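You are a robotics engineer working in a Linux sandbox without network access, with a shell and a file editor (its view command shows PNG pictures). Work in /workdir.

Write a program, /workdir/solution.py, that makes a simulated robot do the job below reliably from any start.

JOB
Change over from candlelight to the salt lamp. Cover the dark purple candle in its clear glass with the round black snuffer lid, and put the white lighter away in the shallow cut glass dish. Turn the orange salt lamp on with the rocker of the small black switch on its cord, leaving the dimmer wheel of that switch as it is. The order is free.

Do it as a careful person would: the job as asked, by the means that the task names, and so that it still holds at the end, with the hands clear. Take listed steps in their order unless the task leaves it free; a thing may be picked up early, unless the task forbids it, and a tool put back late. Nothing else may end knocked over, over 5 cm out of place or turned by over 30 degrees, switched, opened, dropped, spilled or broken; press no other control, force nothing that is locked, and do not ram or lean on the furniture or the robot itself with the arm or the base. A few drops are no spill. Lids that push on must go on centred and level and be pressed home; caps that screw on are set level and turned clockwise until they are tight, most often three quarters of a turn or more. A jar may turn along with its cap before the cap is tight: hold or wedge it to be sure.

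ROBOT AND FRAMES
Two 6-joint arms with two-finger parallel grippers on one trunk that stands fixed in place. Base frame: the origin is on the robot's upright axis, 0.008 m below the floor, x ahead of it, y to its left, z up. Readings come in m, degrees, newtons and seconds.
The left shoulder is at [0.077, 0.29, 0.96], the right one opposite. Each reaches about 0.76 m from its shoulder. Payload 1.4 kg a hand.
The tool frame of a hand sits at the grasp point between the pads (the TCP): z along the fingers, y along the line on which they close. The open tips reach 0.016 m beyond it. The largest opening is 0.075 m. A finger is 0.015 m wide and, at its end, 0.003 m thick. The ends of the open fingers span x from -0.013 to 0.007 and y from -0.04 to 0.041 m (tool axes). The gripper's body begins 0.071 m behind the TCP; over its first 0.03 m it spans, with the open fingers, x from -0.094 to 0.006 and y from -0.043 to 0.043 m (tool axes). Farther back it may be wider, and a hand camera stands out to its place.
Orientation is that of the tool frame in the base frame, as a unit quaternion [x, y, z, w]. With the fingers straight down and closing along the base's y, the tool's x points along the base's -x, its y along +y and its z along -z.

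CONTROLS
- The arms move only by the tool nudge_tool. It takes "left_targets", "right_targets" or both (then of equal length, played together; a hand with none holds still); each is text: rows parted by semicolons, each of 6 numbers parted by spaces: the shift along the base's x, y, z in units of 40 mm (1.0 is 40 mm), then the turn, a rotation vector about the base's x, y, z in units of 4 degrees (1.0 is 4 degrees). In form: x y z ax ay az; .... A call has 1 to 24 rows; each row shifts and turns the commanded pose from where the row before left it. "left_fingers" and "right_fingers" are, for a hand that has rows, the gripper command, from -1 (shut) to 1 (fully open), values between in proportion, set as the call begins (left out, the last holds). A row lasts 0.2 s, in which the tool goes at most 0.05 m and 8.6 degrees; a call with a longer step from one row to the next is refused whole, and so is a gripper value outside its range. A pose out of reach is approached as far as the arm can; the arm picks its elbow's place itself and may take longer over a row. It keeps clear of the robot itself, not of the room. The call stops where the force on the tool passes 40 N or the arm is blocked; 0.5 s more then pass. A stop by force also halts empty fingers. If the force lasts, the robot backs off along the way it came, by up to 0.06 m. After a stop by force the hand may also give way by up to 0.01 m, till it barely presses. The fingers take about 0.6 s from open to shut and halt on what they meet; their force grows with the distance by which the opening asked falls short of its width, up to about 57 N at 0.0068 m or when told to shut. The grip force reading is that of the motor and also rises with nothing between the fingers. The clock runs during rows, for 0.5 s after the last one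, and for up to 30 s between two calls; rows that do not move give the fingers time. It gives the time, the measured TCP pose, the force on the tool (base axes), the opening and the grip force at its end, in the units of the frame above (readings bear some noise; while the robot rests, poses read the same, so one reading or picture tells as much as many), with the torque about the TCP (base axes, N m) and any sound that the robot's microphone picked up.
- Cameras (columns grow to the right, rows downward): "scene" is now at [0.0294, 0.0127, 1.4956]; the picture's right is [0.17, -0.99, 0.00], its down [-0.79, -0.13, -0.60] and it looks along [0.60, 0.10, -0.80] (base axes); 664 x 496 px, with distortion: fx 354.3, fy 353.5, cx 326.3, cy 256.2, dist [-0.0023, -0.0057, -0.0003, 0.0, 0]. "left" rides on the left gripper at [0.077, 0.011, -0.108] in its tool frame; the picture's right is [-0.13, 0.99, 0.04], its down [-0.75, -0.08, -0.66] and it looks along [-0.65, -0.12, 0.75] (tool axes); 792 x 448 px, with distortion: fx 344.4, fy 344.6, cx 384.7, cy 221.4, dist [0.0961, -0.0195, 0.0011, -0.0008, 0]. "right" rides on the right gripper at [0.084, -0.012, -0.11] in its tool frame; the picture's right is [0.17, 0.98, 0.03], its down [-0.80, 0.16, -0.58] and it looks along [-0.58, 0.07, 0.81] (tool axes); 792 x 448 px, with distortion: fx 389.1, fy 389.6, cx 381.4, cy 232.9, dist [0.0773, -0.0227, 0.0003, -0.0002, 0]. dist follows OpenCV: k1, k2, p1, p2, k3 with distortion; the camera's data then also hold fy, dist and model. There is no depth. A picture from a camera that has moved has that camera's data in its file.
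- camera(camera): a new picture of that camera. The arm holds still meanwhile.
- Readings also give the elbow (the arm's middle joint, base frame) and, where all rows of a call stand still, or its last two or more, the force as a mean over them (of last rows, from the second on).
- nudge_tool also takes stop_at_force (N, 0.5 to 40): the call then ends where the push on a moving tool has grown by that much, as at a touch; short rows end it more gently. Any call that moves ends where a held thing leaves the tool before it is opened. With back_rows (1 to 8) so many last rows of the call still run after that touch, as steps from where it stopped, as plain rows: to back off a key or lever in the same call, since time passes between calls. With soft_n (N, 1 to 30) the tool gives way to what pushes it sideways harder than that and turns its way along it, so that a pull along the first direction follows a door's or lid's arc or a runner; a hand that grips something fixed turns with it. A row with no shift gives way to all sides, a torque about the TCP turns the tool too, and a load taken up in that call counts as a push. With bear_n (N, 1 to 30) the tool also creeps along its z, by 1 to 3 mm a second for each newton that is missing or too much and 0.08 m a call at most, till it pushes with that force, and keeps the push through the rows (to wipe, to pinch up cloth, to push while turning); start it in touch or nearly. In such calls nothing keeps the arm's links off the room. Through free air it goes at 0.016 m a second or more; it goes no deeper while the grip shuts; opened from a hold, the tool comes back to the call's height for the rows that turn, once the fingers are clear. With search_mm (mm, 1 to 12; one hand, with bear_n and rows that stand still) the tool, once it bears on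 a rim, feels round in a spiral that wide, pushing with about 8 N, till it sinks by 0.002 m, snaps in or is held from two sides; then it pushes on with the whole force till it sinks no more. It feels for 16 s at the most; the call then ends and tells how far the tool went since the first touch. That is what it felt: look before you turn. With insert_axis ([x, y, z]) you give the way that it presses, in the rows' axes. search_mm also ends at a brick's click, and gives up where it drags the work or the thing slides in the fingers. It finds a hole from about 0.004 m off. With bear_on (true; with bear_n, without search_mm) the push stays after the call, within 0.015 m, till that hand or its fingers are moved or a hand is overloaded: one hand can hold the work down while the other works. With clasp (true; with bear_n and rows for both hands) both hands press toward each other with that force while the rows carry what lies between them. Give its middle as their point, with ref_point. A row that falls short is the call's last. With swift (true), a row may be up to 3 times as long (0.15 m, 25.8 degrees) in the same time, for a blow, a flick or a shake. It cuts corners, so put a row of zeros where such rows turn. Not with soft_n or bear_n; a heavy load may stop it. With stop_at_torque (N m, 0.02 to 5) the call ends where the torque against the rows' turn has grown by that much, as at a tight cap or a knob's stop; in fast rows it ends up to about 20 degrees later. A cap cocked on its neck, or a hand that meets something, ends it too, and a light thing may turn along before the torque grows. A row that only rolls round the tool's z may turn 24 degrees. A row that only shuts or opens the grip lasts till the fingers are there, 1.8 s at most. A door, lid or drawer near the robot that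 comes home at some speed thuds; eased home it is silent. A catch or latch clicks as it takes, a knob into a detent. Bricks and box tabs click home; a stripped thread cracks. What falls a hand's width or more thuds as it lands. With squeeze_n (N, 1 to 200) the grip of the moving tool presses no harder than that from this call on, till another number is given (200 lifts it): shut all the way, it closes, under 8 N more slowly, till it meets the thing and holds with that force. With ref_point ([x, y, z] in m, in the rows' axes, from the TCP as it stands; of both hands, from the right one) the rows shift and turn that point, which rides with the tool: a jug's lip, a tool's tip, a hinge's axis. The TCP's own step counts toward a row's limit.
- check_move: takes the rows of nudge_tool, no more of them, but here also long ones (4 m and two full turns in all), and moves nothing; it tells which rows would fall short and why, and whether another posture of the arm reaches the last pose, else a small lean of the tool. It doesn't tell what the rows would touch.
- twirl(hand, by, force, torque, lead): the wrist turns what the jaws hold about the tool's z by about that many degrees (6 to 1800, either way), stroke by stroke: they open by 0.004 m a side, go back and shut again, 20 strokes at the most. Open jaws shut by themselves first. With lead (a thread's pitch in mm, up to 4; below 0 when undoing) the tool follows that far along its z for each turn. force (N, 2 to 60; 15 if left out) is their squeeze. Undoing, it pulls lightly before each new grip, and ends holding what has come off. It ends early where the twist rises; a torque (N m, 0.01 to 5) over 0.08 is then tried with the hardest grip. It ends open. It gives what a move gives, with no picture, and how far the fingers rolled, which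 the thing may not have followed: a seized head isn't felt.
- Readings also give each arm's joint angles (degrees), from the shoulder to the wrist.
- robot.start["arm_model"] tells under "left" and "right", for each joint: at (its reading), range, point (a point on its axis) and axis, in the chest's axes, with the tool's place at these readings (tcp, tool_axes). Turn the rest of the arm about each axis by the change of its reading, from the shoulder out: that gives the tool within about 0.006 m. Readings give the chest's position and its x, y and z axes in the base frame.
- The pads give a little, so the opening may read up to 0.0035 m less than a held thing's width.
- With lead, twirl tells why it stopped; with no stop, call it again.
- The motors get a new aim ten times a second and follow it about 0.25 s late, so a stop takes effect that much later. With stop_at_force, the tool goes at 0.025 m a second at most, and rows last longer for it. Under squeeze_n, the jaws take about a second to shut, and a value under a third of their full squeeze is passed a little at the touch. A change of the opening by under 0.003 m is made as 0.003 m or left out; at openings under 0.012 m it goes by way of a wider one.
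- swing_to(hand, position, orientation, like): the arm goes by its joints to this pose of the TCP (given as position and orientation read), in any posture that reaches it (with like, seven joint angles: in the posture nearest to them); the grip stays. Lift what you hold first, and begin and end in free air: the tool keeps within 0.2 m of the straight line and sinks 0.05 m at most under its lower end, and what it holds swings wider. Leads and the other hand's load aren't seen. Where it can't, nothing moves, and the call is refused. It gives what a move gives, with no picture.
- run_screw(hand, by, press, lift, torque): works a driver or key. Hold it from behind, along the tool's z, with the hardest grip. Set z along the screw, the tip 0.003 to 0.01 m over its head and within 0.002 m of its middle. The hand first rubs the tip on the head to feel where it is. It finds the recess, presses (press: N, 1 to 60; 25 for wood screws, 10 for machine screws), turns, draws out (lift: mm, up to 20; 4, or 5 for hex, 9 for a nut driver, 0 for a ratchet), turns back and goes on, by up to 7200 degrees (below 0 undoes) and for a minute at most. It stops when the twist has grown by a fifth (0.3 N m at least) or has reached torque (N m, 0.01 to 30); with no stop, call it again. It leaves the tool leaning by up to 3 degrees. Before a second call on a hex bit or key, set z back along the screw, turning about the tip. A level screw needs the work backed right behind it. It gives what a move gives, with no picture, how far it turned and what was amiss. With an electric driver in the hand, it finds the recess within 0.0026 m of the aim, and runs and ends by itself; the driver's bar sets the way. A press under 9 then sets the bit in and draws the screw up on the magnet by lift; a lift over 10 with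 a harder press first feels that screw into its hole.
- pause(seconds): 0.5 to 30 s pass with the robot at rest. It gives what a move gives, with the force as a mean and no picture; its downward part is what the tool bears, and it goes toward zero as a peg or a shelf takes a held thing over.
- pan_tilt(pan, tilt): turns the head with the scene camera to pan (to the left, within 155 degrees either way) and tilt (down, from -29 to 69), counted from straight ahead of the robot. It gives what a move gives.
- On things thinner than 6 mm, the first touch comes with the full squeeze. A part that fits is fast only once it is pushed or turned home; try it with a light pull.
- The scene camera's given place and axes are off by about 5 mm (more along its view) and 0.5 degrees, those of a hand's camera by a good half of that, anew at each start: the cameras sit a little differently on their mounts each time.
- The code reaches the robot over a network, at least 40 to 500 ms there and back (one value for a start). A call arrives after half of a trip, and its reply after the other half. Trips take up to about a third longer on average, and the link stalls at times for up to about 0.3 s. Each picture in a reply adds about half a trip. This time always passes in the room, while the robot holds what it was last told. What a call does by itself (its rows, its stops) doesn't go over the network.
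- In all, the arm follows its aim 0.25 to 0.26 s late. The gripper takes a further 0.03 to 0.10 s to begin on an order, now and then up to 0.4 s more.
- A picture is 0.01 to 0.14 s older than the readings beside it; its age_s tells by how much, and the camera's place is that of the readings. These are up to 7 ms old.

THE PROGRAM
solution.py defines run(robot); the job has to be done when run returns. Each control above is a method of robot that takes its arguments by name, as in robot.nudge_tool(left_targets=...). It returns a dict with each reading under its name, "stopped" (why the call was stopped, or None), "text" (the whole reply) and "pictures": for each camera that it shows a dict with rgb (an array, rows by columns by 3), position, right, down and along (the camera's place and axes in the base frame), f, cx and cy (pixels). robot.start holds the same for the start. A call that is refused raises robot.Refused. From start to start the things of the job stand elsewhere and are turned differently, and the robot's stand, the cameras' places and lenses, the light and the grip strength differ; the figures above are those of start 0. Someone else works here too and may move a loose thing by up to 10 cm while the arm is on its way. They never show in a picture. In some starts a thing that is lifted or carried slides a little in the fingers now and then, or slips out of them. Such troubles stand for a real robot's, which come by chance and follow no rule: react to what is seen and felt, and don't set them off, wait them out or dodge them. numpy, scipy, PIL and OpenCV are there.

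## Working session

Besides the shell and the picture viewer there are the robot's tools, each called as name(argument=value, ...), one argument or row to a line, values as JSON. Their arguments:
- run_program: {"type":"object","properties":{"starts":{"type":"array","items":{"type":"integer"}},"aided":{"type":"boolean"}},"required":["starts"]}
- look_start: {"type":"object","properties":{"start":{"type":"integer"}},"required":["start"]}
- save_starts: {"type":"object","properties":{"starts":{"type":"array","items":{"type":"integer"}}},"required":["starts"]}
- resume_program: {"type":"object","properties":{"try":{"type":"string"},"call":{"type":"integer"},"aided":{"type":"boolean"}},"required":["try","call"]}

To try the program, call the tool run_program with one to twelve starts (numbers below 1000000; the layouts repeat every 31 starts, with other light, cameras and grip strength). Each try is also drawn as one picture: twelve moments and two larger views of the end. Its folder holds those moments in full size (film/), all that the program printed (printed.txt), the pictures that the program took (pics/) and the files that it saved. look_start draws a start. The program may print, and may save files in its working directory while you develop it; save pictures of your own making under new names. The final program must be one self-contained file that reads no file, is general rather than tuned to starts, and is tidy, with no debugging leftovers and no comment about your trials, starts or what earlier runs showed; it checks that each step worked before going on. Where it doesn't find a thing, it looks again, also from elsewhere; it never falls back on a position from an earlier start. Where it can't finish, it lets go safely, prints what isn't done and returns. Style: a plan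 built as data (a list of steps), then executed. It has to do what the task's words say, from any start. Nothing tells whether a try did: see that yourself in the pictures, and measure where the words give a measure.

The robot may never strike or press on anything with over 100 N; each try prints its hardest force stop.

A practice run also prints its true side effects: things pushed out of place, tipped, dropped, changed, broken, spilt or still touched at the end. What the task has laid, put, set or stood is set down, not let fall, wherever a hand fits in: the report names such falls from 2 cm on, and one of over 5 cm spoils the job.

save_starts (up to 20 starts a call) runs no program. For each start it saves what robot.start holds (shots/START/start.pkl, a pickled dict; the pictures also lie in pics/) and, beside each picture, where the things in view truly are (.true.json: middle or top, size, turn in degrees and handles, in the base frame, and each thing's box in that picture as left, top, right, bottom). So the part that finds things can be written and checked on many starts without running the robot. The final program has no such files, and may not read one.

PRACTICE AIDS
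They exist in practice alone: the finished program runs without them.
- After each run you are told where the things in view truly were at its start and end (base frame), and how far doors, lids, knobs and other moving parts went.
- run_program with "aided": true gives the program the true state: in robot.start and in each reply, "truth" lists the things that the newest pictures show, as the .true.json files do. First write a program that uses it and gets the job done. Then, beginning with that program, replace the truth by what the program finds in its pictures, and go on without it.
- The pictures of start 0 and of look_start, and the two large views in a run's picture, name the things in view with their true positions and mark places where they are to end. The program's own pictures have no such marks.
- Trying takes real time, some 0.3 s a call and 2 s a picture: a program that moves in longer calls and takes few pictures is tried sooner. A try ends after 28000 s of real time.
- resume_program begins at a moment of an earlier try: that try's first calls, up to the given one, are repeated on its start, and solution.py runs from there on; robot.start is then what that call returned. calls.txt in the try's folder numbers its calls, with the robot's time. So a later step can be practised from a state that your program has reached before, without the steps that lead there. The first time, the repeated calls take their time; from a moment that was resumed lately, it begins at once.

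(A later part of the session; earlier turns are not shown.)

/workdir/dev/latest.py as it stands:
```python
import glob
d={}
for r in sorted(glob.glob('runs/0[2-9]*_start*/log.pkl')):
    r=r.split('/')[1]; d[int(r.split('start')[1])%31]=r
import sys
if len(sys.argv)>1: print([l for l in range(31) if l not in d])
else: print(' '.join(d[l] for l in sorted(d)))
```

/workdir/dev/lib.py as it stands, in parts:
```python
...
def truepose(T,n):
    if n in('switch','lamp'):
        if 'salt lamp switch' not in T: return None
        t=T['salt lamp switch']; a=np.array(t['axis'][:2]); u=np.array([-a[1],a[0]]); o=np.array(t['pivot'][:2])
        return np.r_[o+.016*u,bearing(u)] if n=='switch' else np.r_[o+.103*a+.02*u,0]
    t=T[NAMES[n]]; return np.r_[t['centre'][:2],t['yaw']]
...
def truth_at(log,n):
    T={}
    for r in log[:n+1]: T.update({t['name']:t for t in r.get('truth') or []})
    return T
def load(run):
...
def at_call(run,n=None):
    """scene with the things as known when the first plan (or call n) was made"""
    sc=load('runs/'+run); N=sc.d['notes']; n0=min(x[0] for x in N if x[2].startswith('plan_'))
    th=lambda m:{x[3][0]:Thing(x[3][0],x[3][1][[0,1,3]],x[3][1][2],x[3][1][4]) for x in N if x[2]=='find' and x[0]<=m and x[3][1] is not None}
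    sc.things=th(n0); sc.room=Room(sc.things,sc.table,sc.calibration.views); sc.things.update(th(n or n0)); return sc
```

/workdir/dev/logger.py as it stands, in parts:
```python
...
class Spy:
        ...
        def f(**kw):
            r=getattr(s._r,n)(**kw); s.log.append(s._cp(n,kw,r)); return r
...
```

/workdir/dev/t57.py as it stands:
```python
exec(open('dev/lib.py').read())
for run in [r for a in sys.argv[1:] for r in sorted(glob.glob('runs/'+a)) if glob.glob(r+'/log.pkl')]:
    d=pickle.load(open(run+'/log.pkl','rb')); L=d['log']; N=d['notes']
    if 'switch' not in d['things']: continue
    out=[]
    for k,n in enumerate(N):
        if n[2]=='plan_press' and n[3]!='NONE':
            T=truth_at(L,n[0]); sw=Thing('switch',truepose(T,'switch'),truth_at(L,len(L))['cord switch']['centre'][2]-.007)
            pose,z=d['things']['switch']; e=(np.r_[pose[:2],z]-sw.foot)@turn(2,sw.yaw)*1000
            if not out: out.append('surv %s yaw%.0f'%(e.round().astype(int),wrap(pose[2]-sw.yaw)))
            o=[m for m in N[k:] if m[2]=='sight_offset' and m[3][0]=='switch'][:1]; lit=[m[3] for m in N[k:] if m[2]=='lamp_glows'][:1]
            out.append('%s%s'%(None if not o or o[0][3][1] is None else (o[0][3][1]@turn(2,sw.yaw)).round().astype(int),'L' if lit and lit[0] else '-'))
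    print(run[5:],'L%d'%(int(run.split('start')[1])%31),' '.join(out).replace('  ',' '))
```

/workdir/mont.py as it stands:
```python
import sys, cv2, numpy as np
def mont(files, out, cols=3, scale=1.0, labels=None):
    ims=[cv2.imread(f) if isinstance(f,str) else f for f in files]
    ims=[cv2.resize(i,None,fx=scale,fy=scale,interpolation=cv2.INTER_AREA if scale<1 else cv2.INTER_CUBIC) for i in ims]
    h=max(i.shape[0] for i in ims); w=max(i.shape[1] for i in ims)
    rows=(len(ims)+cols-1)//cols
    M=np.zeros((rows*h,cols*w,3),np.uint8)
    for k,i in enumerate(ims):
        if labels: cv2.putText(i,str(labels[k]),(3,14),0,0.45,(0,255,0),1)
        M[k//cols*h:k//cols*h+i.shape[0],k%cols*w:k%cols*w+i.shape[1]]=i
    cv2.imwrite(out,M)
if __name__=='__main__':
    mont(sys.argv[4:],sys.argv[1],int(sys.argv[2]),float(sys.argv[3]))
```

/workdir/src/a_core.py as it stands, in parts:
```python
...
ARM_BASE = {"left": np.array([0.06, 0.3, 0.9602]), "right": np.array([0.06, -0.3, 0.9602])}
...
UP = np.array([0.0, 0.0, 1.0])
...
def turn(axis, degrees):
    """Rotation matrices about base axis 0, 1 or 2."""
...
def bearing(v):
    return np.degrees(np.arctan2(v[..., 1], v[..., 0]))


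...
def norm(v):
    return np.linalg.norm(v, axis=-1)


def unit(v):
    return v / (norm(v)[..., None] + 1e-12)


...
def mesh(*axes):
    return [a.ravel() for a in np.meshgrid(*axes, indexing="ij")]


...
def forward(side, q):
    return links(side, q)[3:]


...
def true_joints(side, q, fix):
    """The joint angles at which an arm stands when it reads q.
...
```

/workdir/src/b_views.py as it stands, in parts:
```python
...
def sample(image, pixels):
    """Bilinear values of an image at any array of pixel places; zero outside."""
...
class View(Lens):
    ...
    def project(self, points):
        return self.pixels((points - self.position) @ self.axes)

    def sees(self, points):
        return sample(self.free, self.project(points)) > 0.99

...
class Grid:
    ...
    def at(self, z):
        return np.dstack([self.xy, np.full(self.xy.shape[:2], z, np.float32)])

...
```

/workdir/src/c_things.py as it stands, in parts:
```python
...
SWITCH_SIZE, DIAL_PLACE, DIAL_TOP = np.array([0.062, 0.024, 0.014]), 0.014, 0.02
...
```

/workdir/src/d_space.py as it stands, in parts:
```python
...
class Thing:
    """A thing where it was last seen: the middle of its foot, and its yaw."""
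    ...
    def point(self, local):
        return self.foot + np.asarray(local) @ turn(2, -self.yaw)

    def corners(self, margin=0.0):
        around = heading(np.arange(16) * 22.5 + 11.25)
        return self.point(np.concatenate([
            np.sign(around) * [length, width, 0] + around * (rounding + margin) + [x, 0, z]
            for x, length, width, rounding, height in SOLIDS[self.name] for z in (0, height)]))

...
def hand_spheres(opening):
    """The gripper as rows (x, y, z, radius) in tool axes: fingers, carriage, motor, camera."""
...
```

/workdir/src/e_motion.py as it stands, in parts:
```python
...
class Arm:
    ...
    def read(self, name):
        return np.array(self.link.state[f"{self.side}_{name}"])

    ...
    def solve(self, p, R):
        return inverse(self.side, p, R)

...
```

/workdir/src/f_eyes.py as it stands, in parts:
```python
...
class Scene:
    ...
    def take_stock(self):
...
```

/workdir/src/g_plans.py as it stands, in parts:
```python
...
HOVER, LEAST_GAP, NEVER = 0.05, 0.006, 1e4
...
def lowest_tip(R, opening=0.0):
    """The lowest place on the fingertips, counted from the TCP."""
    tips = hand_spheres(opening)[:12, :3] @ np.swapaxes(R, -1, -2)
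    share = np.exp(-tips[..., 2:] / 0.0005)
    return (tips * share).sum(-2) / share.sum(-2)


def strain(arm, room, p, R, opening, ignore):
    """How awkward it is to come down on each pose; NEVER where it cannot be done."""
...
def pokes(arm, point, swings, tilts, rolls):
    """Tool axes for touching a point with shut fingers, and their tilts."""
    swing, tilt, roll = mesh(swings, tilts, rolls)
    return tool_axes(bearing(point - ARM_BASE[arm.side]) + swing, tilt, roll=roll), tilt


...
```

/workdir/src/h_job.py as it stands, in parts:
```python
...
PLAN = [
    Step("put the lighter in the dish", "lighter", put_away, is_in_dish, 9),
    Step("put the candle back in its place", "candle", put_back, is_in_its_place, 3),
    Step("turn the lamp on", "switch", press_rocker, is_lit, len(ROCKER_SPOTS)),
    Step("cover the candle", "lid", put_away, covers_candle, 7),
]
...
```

run_program(
  starts=[181,196,209,214,190],
  aided=true,
)

```text
start 181: the program ran to its end; ended at 531 s after 301 calls; force stops 0; side effects: none; picture: runs/037_start181/film.png
truly, at the start (base frame, m): candle snuffer lid middle [0.518, -0.004, 0.766], turned 90.0 degrees; glass candle middle [0.626, -0.125, 0.791], turned -72.0 degrees; lighter middle [0.733, -0.041, 0.759], turned -61.0 degrees; cut glass dish middle [0.63, 0.044, 0.764], turned -138.0 degrees; lipstick cap middle [0.44, 0.066, 0.802], turned -87.0 degrees; lipstick cap middle [0.448, 0.124, 0.802], turned -112.0 degrees; lipstick middle [0.44, 0.066, 0.786], turned -87.0 degrees; lipstick middle [0.448, 0.124, 0.786], turned -112.0 degrees; lipstick cap middle [0.596, 0.144, 0.802], turned -81.0 degrees; lipstick middle [0.596, 0.144, 0.786], turned -81.0 degrees; palette lid middle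 [0.584, 0.242, 0.764], turned to -0.0 degrees (shut 0.0, open 135.0); eyeshadow palette middle [0.584, 0.242, 0.757], turned -93.0 degrees; dimmer dial middle [0.728, -0.229, 0.771], turned to 120.0 degrees (shut -120.0, open 120.0); cord switch middle [0.738, -0.24, 0.76], turned 134.0 degrees
truly, at the end (base frame, m): candle snuffer lid middle [0.629, -0.127, 0.842], turned 78.0 degrees; glass candle middle [0.628, -0.127, 0.791], turned -72.0 degrees; lighter middle [0.651, 0.042, 0.778], turned -20.0 degrees; cut glass dish middle [0.629, 0.046, 0.764], turned -136.0 degrees
truly, parts that move: palette lid turns from 0 (shut) to 135 (open) degrees: -0 at the start, -0 to -0 on the way, -0 at the end; dimmer dial turns from -120 (shut) to 120 (open) degrees: 120 at the start, 120 to 120 on the way, 120 at the end; salt lamp switch turns from -12 (shut) to 12 (open) degrees: -12 at the start, -12 to 12 on the way, 12 at the end; lighter button slides from 0 (shut) to 4 (open) mm: -0 at the start, -0 to -0 on the way, -0 at the end

start 196: the program ran to its end; ended at 416 s after 268 calls; force stops 0; side effects: none; picture: runs/037_start196/film.png
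truly, at the start (base frame, m): candle snuffer lid middle [0.463, -0.343, 0.777], turned -54.0 degrees; glass candle middle [0.442, -0.466, 0.802], turned 2.0 degrees; lighter middle [0.351, -0.51, 0.769], turned 172.0 degrees; cut glass dish middle [0.337, -0.338, 0.775], turned 162.0 degrees; lipstick cap middle [0.355, -0.25, 0.813], turned -149.0 degrees; lipstick cap middle [0.317, -0.221, 0.813], turned -161.0 degrees; lipstick middle [0.355, -0.25, 0.797], turned -149.0 degrees; lipstick middle [0.317, -0.221, 0.797], turned -161.0 degrees; lipstick cap middle [0.422, -0.261, 0.813], turned 177.0 degrees; lipstick middle [0.422, -0.261, 0.797], turned 177.0 degrees; lighter button middle [0.314, -0.499, 0.769], slid to -0.0 (shut 0.0, open 0.004); makeup sponge middle [0.535, -0.432, 0.782]; palette lid middle [0.524, -0.237, 0.774], turned to -0.0 degrees (shut 0.0, open 135.0); eyeshadow palette middle [0.524, -0.237, 0.768], turned -141.0 degrees; nail polish cap middle [0.576, -0.388, 0.801], turned 165.0 degrees; glass lid middle [0.524, -0.538, 0.834], turned 167.0 degrees
truly, at the end (base frame, m): candle snuffer lid middle [0.442, -0.464, 0.853], turned -71.0 degrees; glass candle middle [0.442, -0.466, 0.802], turned 2.0 degrees; lighter middle [0.332, -0.346, 0.788], turned -139.0 degrees; cut glass dish middle [0.339, -0.337, 0.775], turned 160.0 degrees
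truly, parts that move: lighter button slides from 0 (shut) to 4 (open) mm: -0 at the start, -0 to -0 on the way, -0 at the end; palette lid turns from 0 (shut) to 135 (open) degrees: -0 at the start, -0 to -0 on the way, -0 at the end; sliding window slides from 0 (shut) to 400 (open) mm: 0 at the start, 0 to 0 on the way, 0 at the end; dimmer dial turns from -120 (shut) to 120 (open) degrees: 120 at the start, 120 to 120 on the way, 120 at the end; salt lamp switch turns from -12 (shut) to 12 (open) degrees: -12 at the start, -12 to 12 on the way, 12 at the end
Setback: the fingers do not hold the lighter

start 209: the program ran to its end; ended at 586 s after 365 calls; force stops 0; side effects: none; picture: runs/037_start209/film.png
truly, at the start (base frame, m): candle snuffer lid middle [0.47, 0.039, 0.776], turned -167.0 degrees; glass candle middle [0.566, -0.019, 0.801], turned -83.0 degrees; lighter middle [0.68, -0.006, 0.769], turned -89.0 degrees; cut glass dish middle [0.561, 0.113, 0.774], turned -35.0 degrees; salt lamp switch middle [0.72, -0.179, 0.778], turned to -12.0 degrees (shut -12.0, open 12.0); lipstick cap middle [0.362, 0.086, 0.813], turned -95.0 degrees; lipstick middle [0.362, 0.086, 0.796], turned -95.0 degrees; lipstick cap middle [0.4, 0.171, 0.813], turned -125.0 degrees; lipstick middle [0.4, 0.171, 0.796], turned -125.0 degrees; lipstick cap middle [0.461, 0.174, 0.813], turned -133.0 degrees; lipstick middle [0.461, 0.174, 0.796], turned -133.0 degrees; dimmer dial middle [0.695, -0.16, 0.782], turned to 120.0 degrees (shut -120.0, open 120.0); palette lid middle [0.535, 0.283, 0.775], turned to -0.0 degrees (shut 0.0, open 135.0); cord switch middle [0.707, -0.17, 0.77], turned 142.0 degrees; eyeshadow pot lid middle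 [0.585, 0.2, 0.783], turned -128.0 degrees; eyeshadow palette middle [0.535, 0.283, 0.768], turned -22.0 degrees
truly, at the end (base frame, m): candle snuffer lid middle [0.606, 0.023, 0.853], turned 157.0 degrees; glass candle middle [0.605, 0.023, 0.801], turned -84.0 degrees; lighter middle [0.558, 0.106, 0.788], turned -151.0 degrees; cut glass dish middle [0.564, 0.116, 0.774], turned -33.0 degrees; salt lamp switch middle [0.723, -0.201, 0.778], turned to -12.0 degrees (shut -12.0, open 12.0)
truly, parts that move: salt lamp switch turns from -12 (shut) to 12 (open) degrees: -12 at the start, -12 to -2.2 on the way, -12 at the end; dimmer dial turns from -120 (shut) to 120 (open) degrees: 120 at the start, 120 to 120 on the way, 120 at the end; palette lid turns from 0 (shut) to 135 (open) degrees: -0 at the start, -0 to -0 on the way, -0 at the end; lighter button slides from 0 (shut) to 4 (open) mm: -0 at the start, -0 to -0 on the way, -0 at the end
Setback: the candle is no longer where it was
Not done: turn the lamp on

start 214: the program ran to its end; ended at 311 s after 167 calls; force stops 0; side effects: none; picture: runs/037_start214/film.png
truly, at the start (base frame, m): candle snuffer lid middle [0.516, -0.033, 0.778], turned -46.0 degrees; glass candle middle [0.671, -0.101, 0.803], turned 33.0 degrees; lighter middle [0.705, -0.159, 0.771], turned -144.0 degrees; cut glass dish middle [0.652, 0.041, 0.776], turned -137.0 degrees; salt lamp switch middle [0.736, -0.276, 0.779], turned to -12.0 degrees (shut -12.0, open 12.0); lipstick cap middle [0.472, 0.113, 0.814], turned -157.0 degrees; lipstick middle [0.472, 0.113, 0.798], turned -157.0 degrees; lipstick cap middle [0.545, 0.047, 0.814], turned -101.0 degrees; lipstick middle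 [0.545, 0.047, 0.798], turned -101.0 degrees; lipstick cap middle [0.555, 0.102, 0.814], turned -138.0 degrees; lipstick middle [0.555, 0.102, 0.798], turned -138.0 degrees; lighter button middle [0.67, -0.176, 0.771], slid to -0.0 (shut 0.0, open 0.004); palette lid middle [0.59, 0.191, 0.775], turned to -0.0 degrees (shut 0.0, open 135.0); eyeshadow palette middle [0.59, 0.191, 0.769], turned -109.0 degrees; dimmer dial middle [0.717, -0.253, 0.783], turned to 120.0 degrees (shut -120.0, open 120.0); cord switch middle [0.726, -0.264, 0.772], turned 130.0 degrees
truly, at the end (base frame, m): candle snuffer lid middle [0.674, -0.1, 0.854], turned -58.0 degrees; glass candle middle [0.671, -0.101, 0.803], turned 33.0 degrees; lighter middle [0.663, 0.056, 0.789], turned -125.0 degrees; cut glass dish middle [0.653, 0.042, 0.776], turned -137.0 degrees; salt lamp switch middle [0.736, -0.277, 0.779], turned to 12.0 degrees (shut -12.0, open 12.0)
truly, parts that move: salt lamp switch turns from -12 (shut) to 12 (open) degrees: -12 at the start, -12 to 12 on the way, 12 at the end; lighter button slides from 0 (shut) to 4 (open) mm: -0 at the start, -0 to -0 on the way, -0 at the end; palette lid turns from 0 (shut) to 135 (open) degrees: -0 at the start, -0 to -0 on the way, -0 at the end; dimmer dial turns from -120 (shut) to 120 (open) degrees: 120 at the start, 120 to 120 on the way, 120 at the end

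start 190: the program ran to its end; ended at 748 s after 409 calls; force stops 0; side effects: none; picture: runs/037_start190/film.png
truly, at the start (base frame, m): candle snuffer lid middle [0.497, -0.033, 0.765], turned -131.0 degrees; glass candle middle [0.591, -0.116, 0.79], turned -129.0 degrees; lighter middle [0.698, -0.066, 0.758], turned -93.0 degrees; cut glass dish middle [0.592, 0.052, 0.763], turned -117.0 degrees; salt lamp switch middle [0.728, -0.252, 0.766], turned to -12.0 degrees (shut -12.0, open 12.0); lipstick cap middle [0.355, 0.082, 0.801], turned -82.0 degrees; lipstick middle [0.355, 0.082, 0.785], turned -82.0 degrees; lipstick cap middle [0.441, 0.129, 0.801], turned -159.0 degrees; lipstick middle [0.441, 0.129, 0.785], turned -159.0 degrees; lipstick cap middle [0.479, 0.092, 0.801], turned -148.0 degrees; lipstick middle [0.479, 0.092, 0.785], turned -148.0 degrees; palette lid middle [0.55, 0.22, 0.763], turned to -0.0 degrees (shut 0.0, open 135.0); eyeshadow palette middle [0.55, 0.22, 0.756], turned -65.0 degrees; eyeshadow pot lid middle [0.652, 0.2, 0.772], turned -118.0 degrees; swatch card middle [0.615, 0.284, 0.752], turned -128.0 degrees; eyeshadow pot middle [0.652, 0.2, 0.762], turned -118.0 degrees
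truly, at the end (base frame, m): candle snuffer lid middle [0.619, -0.179, 0.841], turned -149.0 degrees; glass candle middle [0.619, -0.179, 0.79], turned -134.0 degrees; lighter middle [0.583, 0.047, 0.776], turned -163.0 degrees; cut glass dish middle [0.594, 0.051, 0.763], turned -118.0 degrees; salt lamp switch middle [0.73, -0.277, 0.766], turned to -12.0 degrees (shut -12.0, open 12.0)
truly, parts that move: salt lamp switch turns from -12 (shut) to 12 (open) degrees: -12 at the start, -12 to -9.6 on the way, -12 at the end; palette lid turns from 0 (shut) to 135 (open) degrees: -0 at the start, -0 to -0 on the way, -0 at the end; dimmer dial turns from -120 (shut) to 120 (open) degrees: 120 at the start, 120 to 120 on the way, 120 at the end; lighter button slides from 0 (shut) to 4 (open) mm: -0 at the start, -0 to -0 on the way, -0 at the end
Not done: turn the lamp on
```

```bash
cd /workdir; python3 dev/t57.py '037_*'; python3 dev/t56.py '037_*' | awk '{c[$1]++; if(c[$1]<=5) print}'; cat > dev/t59.py <<'E'
exec(open('dev/lib.py').read())
# per call during presses: true switch pose change, rocker angle
for run in sys.argv[1:]:
    d=pickle.load(open('runs/'+run+'/log.pkl','rb')); L=d['log']; N=d['notes']; prev=None; out=[]
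    P={n[0]:n[3] for n in N if n[2]=='plan_press'}
    for i in range(len(L)):
        T={t['name']:t for t in L[i].get('truth') or []}
        if i in P: out.append('\n%d PLAN %s'%(i,P[i] if P[i]=='NONE' else (P[i]['side'],P[i]['cost'],P[i]['q'])))
        if 'salt lamp switch' not in T: continue
        t=T['salt lamp switch']; s=np.r_[truepose(T,'switch')*[1000,1000,1],t.get('at',t.get('value',0))].round()
        if prev is None: print(t)
        if prev is None or abs(s-prev).max()>1.5: out.append('%d%s'%(i,s.astype(int))); prev=s
    print(run,' '.join(out).replace('  ',' ')[:1200])
E
python3 dev/t59.py 037_start209 037_start190
```

```text
037_start181 L26 surv [ 0 1 -1] yaw-1 None- [ 2 2 -3]- [-1 4 -6]L
037_start190 L4 surv [-1 1 0] yaw-1 None- [ 2 2 -4]- None- None- None- None- None- None- None- None- None- None-
037_start196 L10 surv [-4 0 -1] yaw1 [0 0 0]- [ 1 0 -1]L [ 1 0 -1]- [ 0 1 -1]L
037_start209 L23 surv [-1 -1 -1] yaw-0 [ 1 1 -2]- None- None- None- None- None- None- None- None- None- None- None-
037_start214 L28 surv [ 0 2 -1] yaw-1 [ 0 -2 1]L
037_start181 t52 r-36 dir [-0.5 -0.6] 5 [-22 -2 69] [-18 -9 15] [-16 -10 13] [-14 -12 10]
037_start181 t52 r-36 dir [-0.5 -0.6] 5 [-17 -1 69] [-12 -8 15] [-11 -9 12] [-10 -10 11]
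037_start181 t52 r-36 dir [-0.5 -0.6] 4 [-27 -5 14] [-24 -1 15] [-24 -1 14] [-23  1 10]C
037_start190 t50 r-25 dir [-0.6 -0.5] 8 [-15 -23 16] [-12 -21  9] [-13 -23  9] [-11 -23  7]
037_start190 t48 r-35 dir [-0.6 -0.5] 4 [ -9 -23 18] [ -9 -24 16] [-10 -26 16] [ -4 -29 10]
037_start190 t50 r-25 dir [-0.6 -0.5] 3 [-16 -25 14] [-14 -26 12] [-10 -26  7]
037_start190 t50 r-25 dir [-0.6 -0.5] 3 [-11 -19 14] [-14 -20 13] [ -9 -21  7]
037_start190 t48 r-35 dir [-0.6 -0.5] 3 [ -5 -23  7] [ -8 -24  4] [ -5 -24  3]
037_start196 t34 r66 dir [-0.6 -0.1] 5 [-28 -1 20] [-28  0 18] [-27  0 18] [-28  0 14]C
037_start196 t40 r28 dir [-0.6 -0.3] 9 [-26 -2 16] [-26  1 13] [-25  2 12] [-26  4 11]
037_start196 t34 r66 dir [-0.5 -0.1] 10 [-27 -4 16] [-24  1  9] [-22  4  6] [-22  4  6]
037_start196 t40 r28 dir [-0.6 -0.3] 8 [-26 -4 17] [-26  3 13] [-26  4 13] [-25  4 11]
037_start209 t50 r-25 dir [-0.6 -0.5] 6 [-19 -26 15] [-13 -27 11] [-12 -27  9] [-12 -28  8]
037_start209 t48 r-26 dir [-0.6 -0.5] 3 [-13 -24 12] [-12 -24 10] [-10 -25  5]
037_start209 t50 r-25 dir [-0.6 -0.5] 2 [-15 -23  8] [-15 -22  6]
037_start209 t48 r-26 dir [-0.6 -0.5] 3 [-12 -19 11] [-13 -19 10] [-10 -19  4]
037_start209 t48 r-35 dir [-0.6 -0.5] 1 [ -8 -25  2]
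037_start214 t44 r74 dir [-0.6 -0.4] 7 [-22 -2 16] [-22  0 14] [-21  1 12] [-20  2  8]C
{'name': 'salt lamp switch', 'centre': [0.72, -0.179, 0.778], 'moves': 'turns', 'axis': [0.61, 0.79, 0.0], 'pivot': [0.72, -0.179, 0.777], 'now': -12.0, 'shut_open': [-12.0, 12.0]}
037_start209 0[ 707 -169 142  0] 
108 PLAN ('r', 3.0, array([ 7., 73., 42., 17., 17., -25.])) 125[ 706 -170 144  0] 131[ 704 -177 151  0] 132[ 705 -181 154  0] 
134 PLAN ('r', 3.0, array([ 8., 75., 37., 22., 17., -26.])) 151[ 704 -188 160  0] 
155 PLAN ('r', 3.0, array([ 7., 75., 39., 18., 17., -25.])) 169[ 706 -190 162  0] 
174 PLAN ('r', 2.7, array([ 7., 75., 38., 22., 17., -26.])) 191[ 705 -196 168  0] 192[ 707 -196 166  0] 
195 PLAN ('r', 3.2, array([ 8., 73., 41., 20., 16., -35.])) 
210 PLAN ('r', 3.0, array([ 10., 70., 50., 10.,  7., -36.])) 
269 PLAN ('r', 3.0, array([ 7., 73., 42., 17., 17., -25.])) 
285 PLAN ('r', 3.0, array([ 8., 75., 37., 22., 17., -26.])) 
304 PLAN ('r', 3.0, array([ 7., 75., 39., 18., 17., -25.])) 
318 PLAN ('r', 2.7, array([ 7., 75., 38., 22., 17., -26.])) 
333 PLAN ('r', 3.2, array([ 8., 73., 41., 20., 16., -35.])) 
348 PLAN ('r', 3.0, array([ 10., 70., 50., 10.,  7., -36.]))
{'name': 'salt lamp switch', 'centre': [0.728, -0.252, 0.766], 'moves': 'turns', 'axis': [0.68, 0.73, 0.0], 'pivot': [0.728, -0.252, 0.765], 'now': -12.0, 'shut_open': [-12.0, 12.0]}
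037_start190 0[ 716 -241 137  0] 
144 PLAN ('r', 3.0, array([ 1., 73., 45., 14., 17., -25.])) 165[ 715 -239 137  0] 
168 PLAN ('r', 3.0, array([ 2., 73., 44., 17., 16., -35.])) 181[ 717 -240 137  0] 182[ 714 -247 142  0] 184[ 713 -250 146  0] 
186 PLAN ('r', 3.1, array([ 1., 74., 43., 15., 17., -25.])) 198[ 710 -259 156  0] 199[ 712 -260 156  0] 
202 PLAN ('r', 2.9, array([ 1., 72., 48., 13., 17., -25.])) 213[ 712 -262 157  0] 215[ 712 -268 162  0] 217[ 714 -268 160  0] 
219 PLAN ('r', 3.2, array([ 2., 73., 45., 17., 16., -35.])) 236[ 713 -270 164  0] 238[ 714 -269 162  0] 
240 PLAN ('r', 3.0, array([ 4., 70., 53.,  8.,  7., -36.])) 
296 PLAN ('r', 3.0, array([ 1., 73., 45., 14., 17., -25.])) 314[ 714 -271 164  0] 315[ 712 -272 166  0] 317[ 715 -271 163  0] 
319 PLAN ('r', 3.0, array([ 2., 73., 44., 17., 16., -35.])) 341[ 713 -272 166  0] 343[ 715 -272 164  0] 
345 PLAN ('r', 3.1, array([ 1., 74., 43., 15., 17., -25.])) 355[ 713 -273 165  0] 357[ 715 -272 164  0] 
359 PLAN ('r', 2.9, array([ 1., 72., 48., 13., 17., -25.])) 371[ 713 -273 166  0] 
375 PLAN ('r', 3.2, array([ 2., 73., 45., 17., 16., -35.])) 
390 PLAN ('r', 3.0, array([ 4., 70., 53.,  8.,  7., -36.])) 402[ 715 -273 165  0]
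```

```bash
cd /workdir && cat > dev/t60.py <<'E'
exec(open('dev/lib.py').read())
ims=[]
for a in sys.argv[1:]:
    run,k=a.split(':'); sc=load('runs/'+run); N=sc.d['notes']; i=[j for j,n in enumerate(N) if n[2]=='plan_press'][int(k)]
    m=[m for m in N[i:] if m[2]=='sight_offset' and m[3][0]=='switch'][0]; v=sc.V[m[1]]; pose,z=sc.d['things']['switch']; sw=Thing('switch',pose,z)
    im=np.clip(v.rgb[...,::-1].astype(np.float32)**.6*9.2,0,255).astype(np.uint8); at=v.project(sw.foot); s=300/(.13*v.focal[0]/norm(sw.foot-v.position))
    M=np.array([[s,0,150-s*at[0]],[0,s,150-s*at[1]]]); im=cv2.warpAffine(im,M,(300,300),flags=cv2.INTER_CUBIC)
    for p in sw.point(np.stack(mesh([-.031,.031],[-.012,.012],[0,.014]),1)): cv2.circle(im,(M@np.r_[v.project(p),1]).astype(int).tolist(),1,(0,255,0),-1)
    print(a,'elev',np.degrees(np.arcsin(-unit(sw.foot-v.position)[2])).round(),m[3][1]); ims.append(im)
cv2.imwrite('tmp.png',np.hstack(ims))
E
python3 dev/t60.py 037_start209:0 037_start190:0 037_start214:0 036_start213:0
```

```text
037_start209:0 elev 26.0 [-1.5  0.4 -1.6]
037_start190:0 elev 33.0 None
037_start214:0 elev 47.0 [1.8 0.9 0.6]
036_start213:0 elev 53.0 [-0.3  0.5 -0.4]
```

View /workdir/tmp.png

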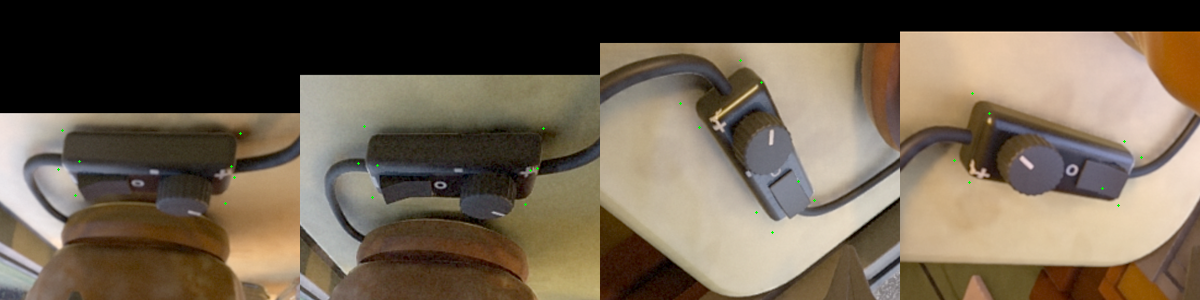

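```bash
cd /workdir && cat > dev/t61.py <<'E'
exec(open('dev/lib.py').read())
# full track of chosen press attempts: run:k
for a in sys.argv[1:]:
    run,k=a.split(':'); d=pickle.load(open('runs/'+run+'/log.pkl','rb')); L=d['log']; N=d['notes']; k=[j for j,n in enumerate(N) if n[2]=='plan_press'][int(k)]; n=N[k]
    s='left' if n[3]['side']=='l' else 'right'; tz=truth_at(L,len(L))['salt lamp switch']['pivot'][2]-.013; sw=Thing('switch',truepose(truth_at(L,n[0]),'switch'),tz); out=[]
    for m in N[k+1:]:
        if m[2]=='lamp_glows': break
        if m[2]=='follow':
            j,sg=np.array(L[m[0]][s+'_joint angles']),1 if s=='right' else -1
            q=np.array([sg*j[0],j[1],j[3],j[4],sg*(90-j[5]),sg*j[6]]); p,R=forward(s,true_joints(s,q,d['fix'][s])); T=truth_at(L,m[0]); e=(p+lowest_tip(R)-sw.foot)@turn(2,sw.yaw)*1000
            mv=((np.array(T['salt lamp switch']['pivot'])-truth_at(L,n[0])['salt lamp switch']['pivot'])@turn(2,sw.yaw)*1000).round().astype(int)
            if e[2]<30: out.append('%d,%d,%d'%tuple(e.round())+' w%.0f'%m[3][3][3]+('' if T['salt lamp switch']['now']==-12 else ' a%.0f'%T['salt lamp switch']['now'])+(' M%s'%mv if abs(mv).max()>1 else '')+('C' if L[m[0]].get('heard') else ''))
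    print(a,n[3]['q'],' | '.join(out))
E
python3 dev/t61.py 037_start209:0 037_start190:0 037_start190:1 037_start181:0 037_start181:1 037_start214:0 036_start213:1 033_start154:1
```

```text
037_start209:0 [  7.  73.  42.  17.  17. -25.] -23,-6,29 w2 | -21,-6,19 w2 | -23,-8,16 w2 a-12 | -23,-9,15 w3 a-11 | -15,0,19 w2 a-12 | -16,0,17 w2 a-12 | -18,-3,19 w2 a-12 | -20,-4,17 w2 a-12 | -20,-5,15 w3 a-11 | -18,-6,14 w4 a-2 | -17,-8,11 w6 a-2 | -16,-7,9 w7 a-2 | -16,-8,8 w9 a-2 | -15,-8,10 w3 M[-2  6  0]C
037_start190:0 [  1.  73.  45.  14.  17. -25.] -21,-2,18 w-0 a-12 | -22,-3,19 w-0 a-12 | -23,-3,15 w1 a-12 | -24,-3,13 w3 a-11 | -23,-1,11 w4 | -21,0,11 w6 | -22,-1,9 w7 | -21,0,8 w8 | -21,-2,8 w10 | -20,-1,6 w13 | -23,-3,13 w1 M[ 2 -1  0]
037_start190:1 [  2.  73.  44.  17.  16. -35.] -19,3,18 w-0 a-12 | -20,1,17 w-0 a-12 | -20,0,17 w1 a-12 | -19,-1,15 w3 a-10 | -19,-2,15 w4 a-10 M[-2 -1  0] | -13,-3,9 w6 M[-5  5  0] | -19,-4,11 w1 M[-5  5  0]
037_start181:0 [  4.  75.  44.  10.   8. -36.] -20,0,18 w0 | -21,-4,18 w0 a-12 | -21,-6,17 w2 a-11 | -19,-4,15 w3 a-11 | -17,-5,13 w5 a-12 | -14,-7,10 w6 a-12 | -17,-8,13 w0 a-12
037_start181:1 [  4.  74.  45.   9.   8. -36.] -16,-1,17 w0 a-12 | -17,-2,17 w0 a-12 | -16,-3,16 w2 a-12 | -13,-5,15 w4 a-12 | -11,-6,12 w5 | -11,-6,11 w7 | -13,-7,13 w2
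037_start214:0 [  1.  71.  47.  20. -14.  74.] -21,-1,23 w-0 | -21,-2,18 w-0 | -21,-2,16 w1 a-12 | -21,-2,15 w3 a-12 | -21,-1,15 w4 a-11 | -21,-1,13 w6 a-11 | -21,-1,14 w7 a-11 | -20,0,12 w8 a-11 | -19,1,8 w12 a12C | -24,-3,15 w-0 a12
036_start213:1 [10. 67. 52. 28.  2. 56.] -23,-2,27 w0 a-12 | -24,-2,19 w-0 a-12 | -26,-2,18 w-0 a-12 | -26,0,14 w1 a-12 | -26,0,13 w2 a-12 | -26,-1,12 w3 a-12 | -26,-1,10 w4 a-11 | -26,-1,9 w5 a-11 | -25,-2,8 w6 a-11 | -25,-1,6 w7 a-10 | -25,-1,5 w10 a-9 | -28,-1,12 w1 a-12
033_start154:1 [ 3. 77. 46. -1. -7. 74.] -19,1,23 w-1 a-12 | -21,-1,20 w-1 a-12 | -22,-3,20 w1 a-12 | -18,1,23 w-1 a-12 | -16,3,21 w-1 a-12 | -17,2,22 w-0 a-12 | -17,2,19 w-0 a-12 | -18,1,19 w1 a-12 | -18,1,18 w3 a-12 | -19,3,17 w5 a-12 | -18,3,16 w7 a-12 | -18,4,13 w9 a-12 | -17,5,12 w11 a-12 | -16,5,12 w13 a-12 | -18,1,19 w1 a-12
```

```bash
cd /workdir && cat > dev/t62.py <<'E'
exec(open('dev/lib.py').read())
# landing errors of presses (radial, tangential, z) over the first descent
rows=[]
for run in [r for a in sys.argv[1:] for r in sorted(glob.glob('runs/'+a)) if glob.glob(r+'/log.pkl')]:
    N=pickle.load(open(run+'/log.pkl','rb'))['notes']
    for k in [j for j,n in enumerate(N) if n[2]=='plan_press' and n[3]!='NONE'][:2]:
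        F=[m[3] for m in N[k:k+40] if m[2]=='follow' and m[3][0][0]==N[k][3]['side']][:10]; Rm=turn(2,bearing(F[1][1]-ARM_BASE[F[1][0]]))
        print(run[14:],'r%d'%N[k][3]['q'][5],' '.join('%d,%d,%d'%tuple((f[2]@Rm).round()) for f in F[1:9]),F[6][3])
E
python3 dev/t62.py '037_*' '036_*' '035_*'
```

```text
181 r-36 0,-4,3 0,-3,6 1,-2,6 1,-2,8 -2,0,-4 1,1,3 3,3,2 1,3,1 [ 0.2  1.3 -0.7  0.2  0.4  0. ]
181 r-36 -3,-4,4 1,-3,11 0,-2,3 0,0,0 0,0,2 0,2,-2 1,1,5 1,1,4 [ 0.2  1.2 -0.9  0.5  0.1  0.1]
190 r-25 0,-2,7 0,-3,8 0,-1,2 1,0,2 2,-1,4 1,1,-3 2,1,4 2,0,0 [ 0.   0.9 -0.1 -0.1  0.5  0.4]
190 r-35 -2,-1,-3 1,1,5 1,0,3 1,0,5 -1,0,3 0,0,0 1,-1,6 2,0,6 [-0.   1.  -0.3 -0.1 -0.2 -0.3]
196 r66 -4,1,2 0,1,6 1,1,3 0,0,2 -1,-1,1 0,-1,5 0,-1,4 0,-2,4 [ 0.   0.8 -0.  -0.3 -0.4  0. ]
196 r28 -4,0,2 1,1,7 -1,0,4 0,0,1 1,0,1 0,-1,0 3,-1,3 3,-3,3 [-0.   0.9  0.3 -0.9 -0.1 -0.2]
209 r-25 5,-2,9 4,-2,10 0,-1,-5 1,-1,-4 3,-1,-1 2,1,-1 5,1,3 6,1,2 [ 0.6  1.5 -1.5  1.5 -1.1 -1.5]
209 r-26 7,-1,13 5,-1,11 2,0,-3 3,-1,0 3,0,-1 3,-1,0 3,0,2 0,1,-20 [ 0.5  1.5 -1.5  1.5 -1.3 -1.4]
214 r74 1,-2,5 2,-2,11 2,-1,6 0,0,1 -1,-1,1 0,0,2 0,0,1 0,0,0 [ 0.2  0.6  0.6 -0.4 -0.3  0.5]
166 r86 0,0,9 2,0,9 -1,0,1 -1,-1,3 -1,1,2 0,1,-1 1,2,3 1,1,2 [ 0.1  0.9 -0.2 -0.4 -0.3 -0.1]
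187 r66 -3,0,1 -2,0,4 1,0,5 1,0,1 1,0,0 2,-1,4 1,-2,0 0,-1,-2 [ 0.1  0.7 -0.1 -0.2 -0.1 -0.1]
187 r65 0,-1,3 1,-1,6 1,0,2 0,0,2 1,1,0 1,0,4 1,-1,3 0,0,2 [ 0.2  0.5  0.1 -0.2 -0.3  0. ]
205 r66 -1,1,3 2,1,8 0,1,1 1,0,3 0,0,-1 0,0,2 0,0,1 -1,0,1 [-0.   0.6  0.4 -0.4 -0.4  0.4]
213 r56 1,3,6 2,2,11 1,0,3 1,0,3 0,0,0 -2,1,-2 1,0,3 2,0,1 [-0.2  0.8  0.2 -0.1  0.4  0.3]
213 r56 0,3,6 3,2,12 -1,1,1 0,1,4 -1,0,-2 0,0,-1 2,0,5 2,-2,1 [-0.2  0.9 -0.2 -0.1 -0.1  0.1]
215 r66 -1,0,5 0,0,7 1,1,6 0,2,1 1,1,1 2,1,2 2,0,0 2,0,-1 [-0.3  0.9 -0.  -0.4  0.5  0.1]
168 r65 -2,1,-6 -2,1,-2 -1,0,5 2,0,11 0,-1,3 0,0,-2 1,-1,3 0,-1,1 [ 0.1  1.2 -0.7 -0.1 -0.4  0.1]
176 r75 -1,0,4 1,0,11 0,0,3 0,-1,2 0,-1,0 1,-1,2 1,-1,0 0,-1,0 [ 0.2  0.7  0.2 -0.5 -0.4 -0.1]
177 r75 1,-1,4 2,0,11 1,0,2 0,1,2 -1,2,0 0,1,3 1,1,2 2,-1,-3 [ 0.   0.5  0.6 -0.5 -0.2  0. ]
177 r75 -3,2,-9 -1,1,2 1,1,6 2,-1,5 0,1,0 -1,1,3 0,0,4 1,-1,3 [-0.   0.7 -0.1 -0.2 -0.2  0. ]
181 r55 -2,-1,-2 1,-1,8 0,-1,2 0,0,2 0,0,0 -2,1,-4 0,0,3 0,0,2 [ 0.2  1.  -0.7  0.4 -0.4 -0.3]
```

```bash
cd /workdir && cat > dev/t63.py <<'E'
exec(open('dev/lib.py').read())
ims=[]
for run in [r for a in sys.argv[1:] for r in sorted(glob.glob('runs/'+a)) if glob.glob(r+'/log.pkl')]:
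    sc=load(run); N=sc.d['notes']; x=[n[3] for n in N if n[2]=='find' and n[3][0]=='switch' and n[3][2]>6][-1]; sw=Thing('switch',x[1][[0,1,3]],x[1][2])
    gx,gy=np.meshgrid(np.arange(-.04,.04,.00025),np.arange(-.02,.02,.00025)); P=sw.point(np.dstack([gx,gy,0*gx+.014])); tot=0;W=1e-6
    for v in sc.calibration.views:
        if v.sees(sw.corners()).all():
            d=sw.foot-v.position; w=unit(d)[2]**2/norm(d)**4; tot=tot+w*sample(v.rgb,v.project(P))[...,::-1]; W+=w
    im=np.clip((tot/W)**.6*9.2,0,255).astype(np.uint8)
    for X in(-.031,-.016,0,.031):
        for Y in(-.012,0,.012): cv2.circle(im,(int((X+.04)/.00025),int((Y+.02)/.00025)),1,(0,255,0),-1)
    cv2.putText(im,run[14:],(2,14),0,.5,(0,0,255)); ims.append(im)
while len(ims)%4: ims.append(0*ims[0])
cv2.imwrite('tmp.png',np.vstack([np.hstack(ims[i:i+4]) for i in range(0,len(ims),4)]))
E
python3 dev/t63.py '037_*' '036_*' 033_start154 035_start177
```

```text
Traceback (most recent call last):
  File "/workdir/dev/t63.py", line 4, in <module>
    sc=load(run); N=sc.d['notes']; x=[n[3] for n in N if n[2]=='find' and n[3][0]=='switch' and n[3][2]>6][-1]; sw=Thing('switch',x[1][[0,1,3]],x[1][2])
                                                                                                                                  ~~~~^^^^^^^^^
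TypeError: 'NoneType' object is not subscriptable
```

View /workdir/tmp.png

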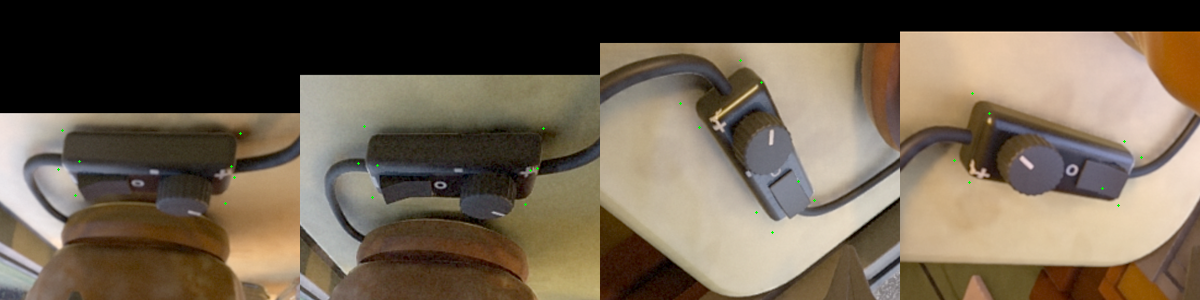

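```bash
cd /workdir && sed -i "s/x=\[n\[3\] for n in N if n\[2\]=='find' and n\[3\]\[0\]=='switch' and n\[3\]\[2\]>6\]\[-1\]/X=[n[3] for n in N if n[2]=='find' and n[3][0]=='switch']; print(run,[x[2:] for x in X]); x=X[-1]/" dev/t63.py && python3 dev/t63.py '037_*' '036_*' 033_start154 035_start177
```

```text
runs/037_start181 [(15, 0.87), (21, 0.89), (21, 0.89)]
runs/037_start190 [(15, 0.91), (21, 0.89), (21, 0.89)]
runs/037_start196 [(8, None), (4, None), (4, 0.91), (3, 0.88), (8, None), (4, None), (4, 0.87), (3, 0.87), (8, None), (4, None), (4, 0.88), (3, 0.83)]
runs/037_start209 [(15, 0.93), (21, 0.94), (21, 0.93)]
runs/037_start214 [(15, 0.91), (21, 0.91), (21, 0.91)]
runs/036_start166 [(15, 0.87), (21, 0.85), (21, 0.85)]
runs/036_start187 [(8, 0.92), (11, 0.78), (11, 0.78)]
runs/036_start205 [(8, 0.9), (11, 0.84), (11, 0.85)]
runs/036_start213 [(8, 0.92), (11, 0.94), (11, 0.94)]
runs/036_start215 [(8, 0.89), (11, 0.9), (11, 0.9)]
runs/033_start154 [(15, 0.81), (21, 0.85), (21, 0.84)]
runs/035_start177 [(15, 0.88), (21, 0.87), (21, 0.87)]
```

View /workdir/tmp.png

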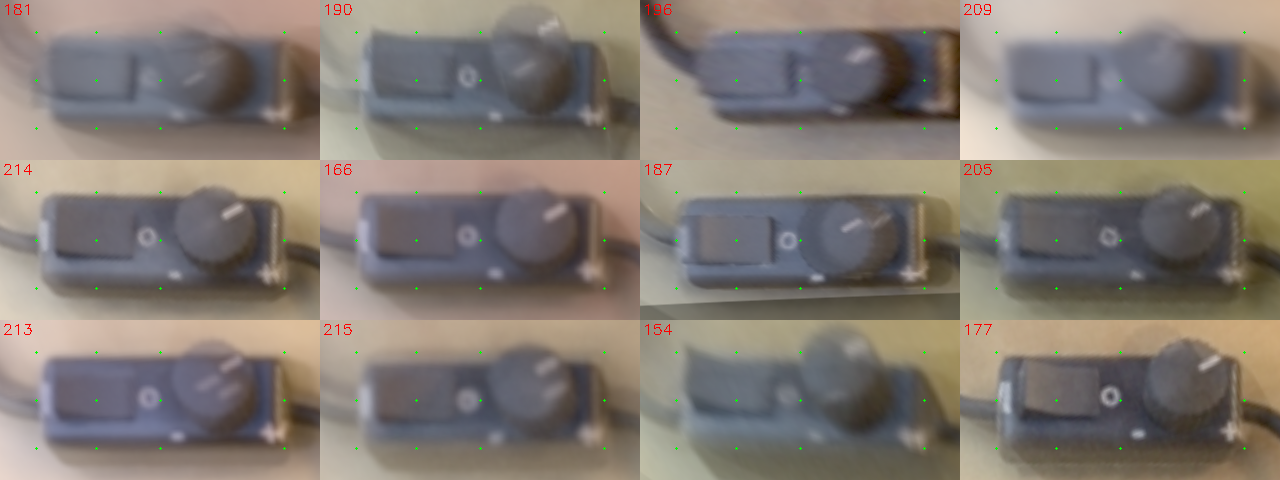

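```bash
cd /workdir && cat > dev/p12.py <<'E'
exec(open('dev/lib.py').read())
for run in sys.argv[1:]:
  try:
    sc=at_call(run); sc.take_stock(); room=sc.room; sw=sc.things['switch']; point=sw.point([-.022,-.001,.0165]); out=[]
    for arm in sc.workers:
        R, tilt = pokes(arm, point, np.arange(-60, 61, 10), np.arange(0, 61, 2), np.arange(-110, 111, 10))
        p = point - lowest_tip(R); q=arm.solve(p,R)
        cost = (tilt / 30) ** 2 + strain(arm, room, p - 0.004 * UP, R, 0, ("switch",))
        fingers = p[:, None] + hand_spheres(0)[:, :3] @ np.swapaxes(R, 1, 2)
        from_dial = norm(fingers - room.things["switch"].point([DIAL_PLACE, 0, DIAL_TOP])).min(1)
        cost += (np.maximum(0.03 - from_dial, 0) / 0.008) ** 2
        h=(R@arm.camera.place)[:,2]
        for m in(q[:,5]<-55,abs(q[:,5])<=55,q[:,5]>55):
            i=np.where(m,cost,2e4).argmin()
            if cost.min()<NEVER: out.append('-' if cost[i]>=NEVER else '%s c%.1f t%d r%d h%d'%(arm.side[0],cost[i],tilt[i],q[i,5],h[i]*1000))
    print(run[9:],'L%d'%(int(run[9:])%31),' | '.join(out))
  except Exception as e: print(run,'x')
E
export OMP_NUM_THREADS=1; python3 dev/latest.py | tr ' ' '\n' | timeout 560 xargs -P2 -n4 python3 dev/p12.py 2>&1
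```

```text
028_start0 x
187 L1 - | r c6.6 t48 r-15 h11 | -
126 L2 r c6.2 t52 r-57 h46 | r c4.0 t54 r-35 h12 | r c5.5 t50 r74 h42
158 L3 r c4.7 t48 r-55 h35 | r c3.0 t50 r-25 h4 | r c3.4 t42 r74 h47
190 L4 r c4.9 t50 r-55 h34 | r c3.0 t50 r-25 h12 | r c3.6 t42 r94 h57
129 L5 r c5.1 t54 r-55 h21 | r c4.2 t58 r54 h10 | r c3.5 t54 r74 h39
130 L6 r c6.0 t50 r-55 h29 | r c3.6 t52 r-36 h10 | r c3.7 t50 r73 h35
7 L7 l c4.0 t52 r-62 h8 | l c3.7 t38 r9 h37 | l c4.1 t34 r66 h74
132 L8 r c9.9 t58 r-64 h22 | r c6.7 t58 r-45 h2 | r c7.3 t48 r114 h80
029_start9 x
037_start196 x
166 L11 l c4.6 t54 r-61 h6 | l c4.1 t54 r31 h13 | l c4.5 t52 r59 h49 | r c2.8 t44 r-55 h41 | r c1.9 t40 r37 h32 | r c1.7 t36 r75 h57
136 L12 r c5.1 t46 r-55 h47 | r c2.9 t50 r-36 h23 | r c3.1 t44 r74 h45
168 L13 r c6.0 t52 r-55 h29 | r c3.7 t54 r-35 h10 | r c4.9 t52 r63 h22
138 L14 r c4.5 t52 r-55 h22 | r c3.6 t52 r-45 h13 | r c3.1 t48 r83 h47
15 L15 r c3.8 t50 r-55 h32 | r c2.3 t40 r46 h30 | r c2.0 t36 r65 h50
140 L16 r c4.1 t46 r-55 h44 | r c2.6 t48 r-26 h19 | r c4.5 t38 r95 h72
029_start17 x
18 L18 r c5.0 t48 r-55 h41 | r c3.2 t50 r-36 h22 | r c3.9 t44 r84 h52
205 L19 r c4.4 t44 r-55 h35 | r c2.7 t48 r-35 h15 | r c2.0 t36 r65 h51
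24 L24 r c5.8 t50 r-55 h34 | r c3.6 t52 r-36 h15 | r c5.1 t46 r94 h62
028_start25 x
181 L26 r c5.3 t50 r-55 h36 | r c3.3 t52 r-36 h14 | r c4.5 t44 r94 h68
213 L27 l c4.1 t46 r-66 h16 | l c3.3 t32 r46 h59 | l c3.3 t36 r56 h59
144 L20 r c5.1 t42 r-56 h35 | r c3.4 t46 r-46 h21 | r c3.0 t36 r75 h60
176 L21 r c4.8 t48 r-55 h39 | r c2.6 t46 r-26 h19 | r c3.0 t40 r84 h50
177 L22 r c5.3 t50 r-55 h34 | r c3.4 t52 r-36 h13 | r c3.4 t48 r73 h33
209 L23 r c5.1 t48 r-55 h32 | r c2.9 t48 r-25 h8 | r c3.2 t44 r74 h44
214 L28 r c4.3 t48 r-55 h37 | r c2.9 t50 r-26 h13 | r c2.9 t44 r74 h46
215 L29 l c4.2 t48 r-66 h6 | l c4.0 t46 r2 h12 | l c3.9 t32 r56 h65
154 L30 r c8.1 t60 r-57 h22 | r c7.1 t60 r54 h3 | r c5.0 t58 r81 h28
```

```bash
cd /workdir && cat > dev/t64.py <<'E'
exec(open('dev/lib.py').read())
sc=load('runs/'+sys.argv[1]); ims=[]
T=truth_at(sc.log,len(sc.log)); sw=np.r_[truepose(T,'switch')[:2],sc.table]
for k in eval(sys.argv[2]):
    v=sc.V[k] if k>=0 else sc.calibration.views[k]; im=v.rgb[...,::-1].copy(); cv2.circle(im,v.project(sw).astype(int).tolist(),40,(0,255,0),2); im=cv2.resize(im,(320,190),interpolation=cv2.INTER_AREA); cv2.putText(im,str(k),(2,14),0,.5,(0,0,255)); ims.append(im)
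while len(ims)%4: ims.append(0*ims[0])
cv2.imwrite('tmp.png',np.vstack([np.hstack(ims[i:i+4]) for i in range(0,len(ims),4)]))
E
python3 dev/brief.py 037_start196; python3 - <<'E'
import pickle
d=pickle.load(open('/workdir/runs/037_start196/log.pkl','rb')); print([(n[1],n[3]) for n in d['notes'] if n[2]=='lamp_glows'],d['survey'])
E
python3 dev/t64.py 037_start196 '[0,1,2,3,4,5,6,7,-3,-2,-1,len(sc.V)-1]'
```

```text
== 037_start196 L10 269 calls 649MB: v8 lam s0.65 h1|v8 swi None|v8 swi None|v15 lam s0.65 h0|v15 swi None|v15 swi None|v22 lam s0.64 h0|v22 swi None|v22 swi None|68 take r c0 t24|82 SETBACK the fingers do not hold the lighter|v36 lig s0.97 h0 e[-1 -1]{d241 z-6 t0}|91 take r c4 t45|grip21.8|103 set r c2 t36|v44 lig s0.92 h18 e[-0 -1]{d11 z13 t10}|dark|128 press r c3 t34|dark|149 press r c3 t40|lit|177 take r c4 t4|grip16.3|189 set r c3 t4|v66 lid s0.87 h76 e[-0 -0]{d2 z51 t0}|dark|213 press r c3 t34|dark|240 press r c3 t40|lit
[(48, False), (53, False), (57, True), (70, False), (75, False), (79, True)] [1, 2, 3, 4, 5, 6, 7, 8]
```

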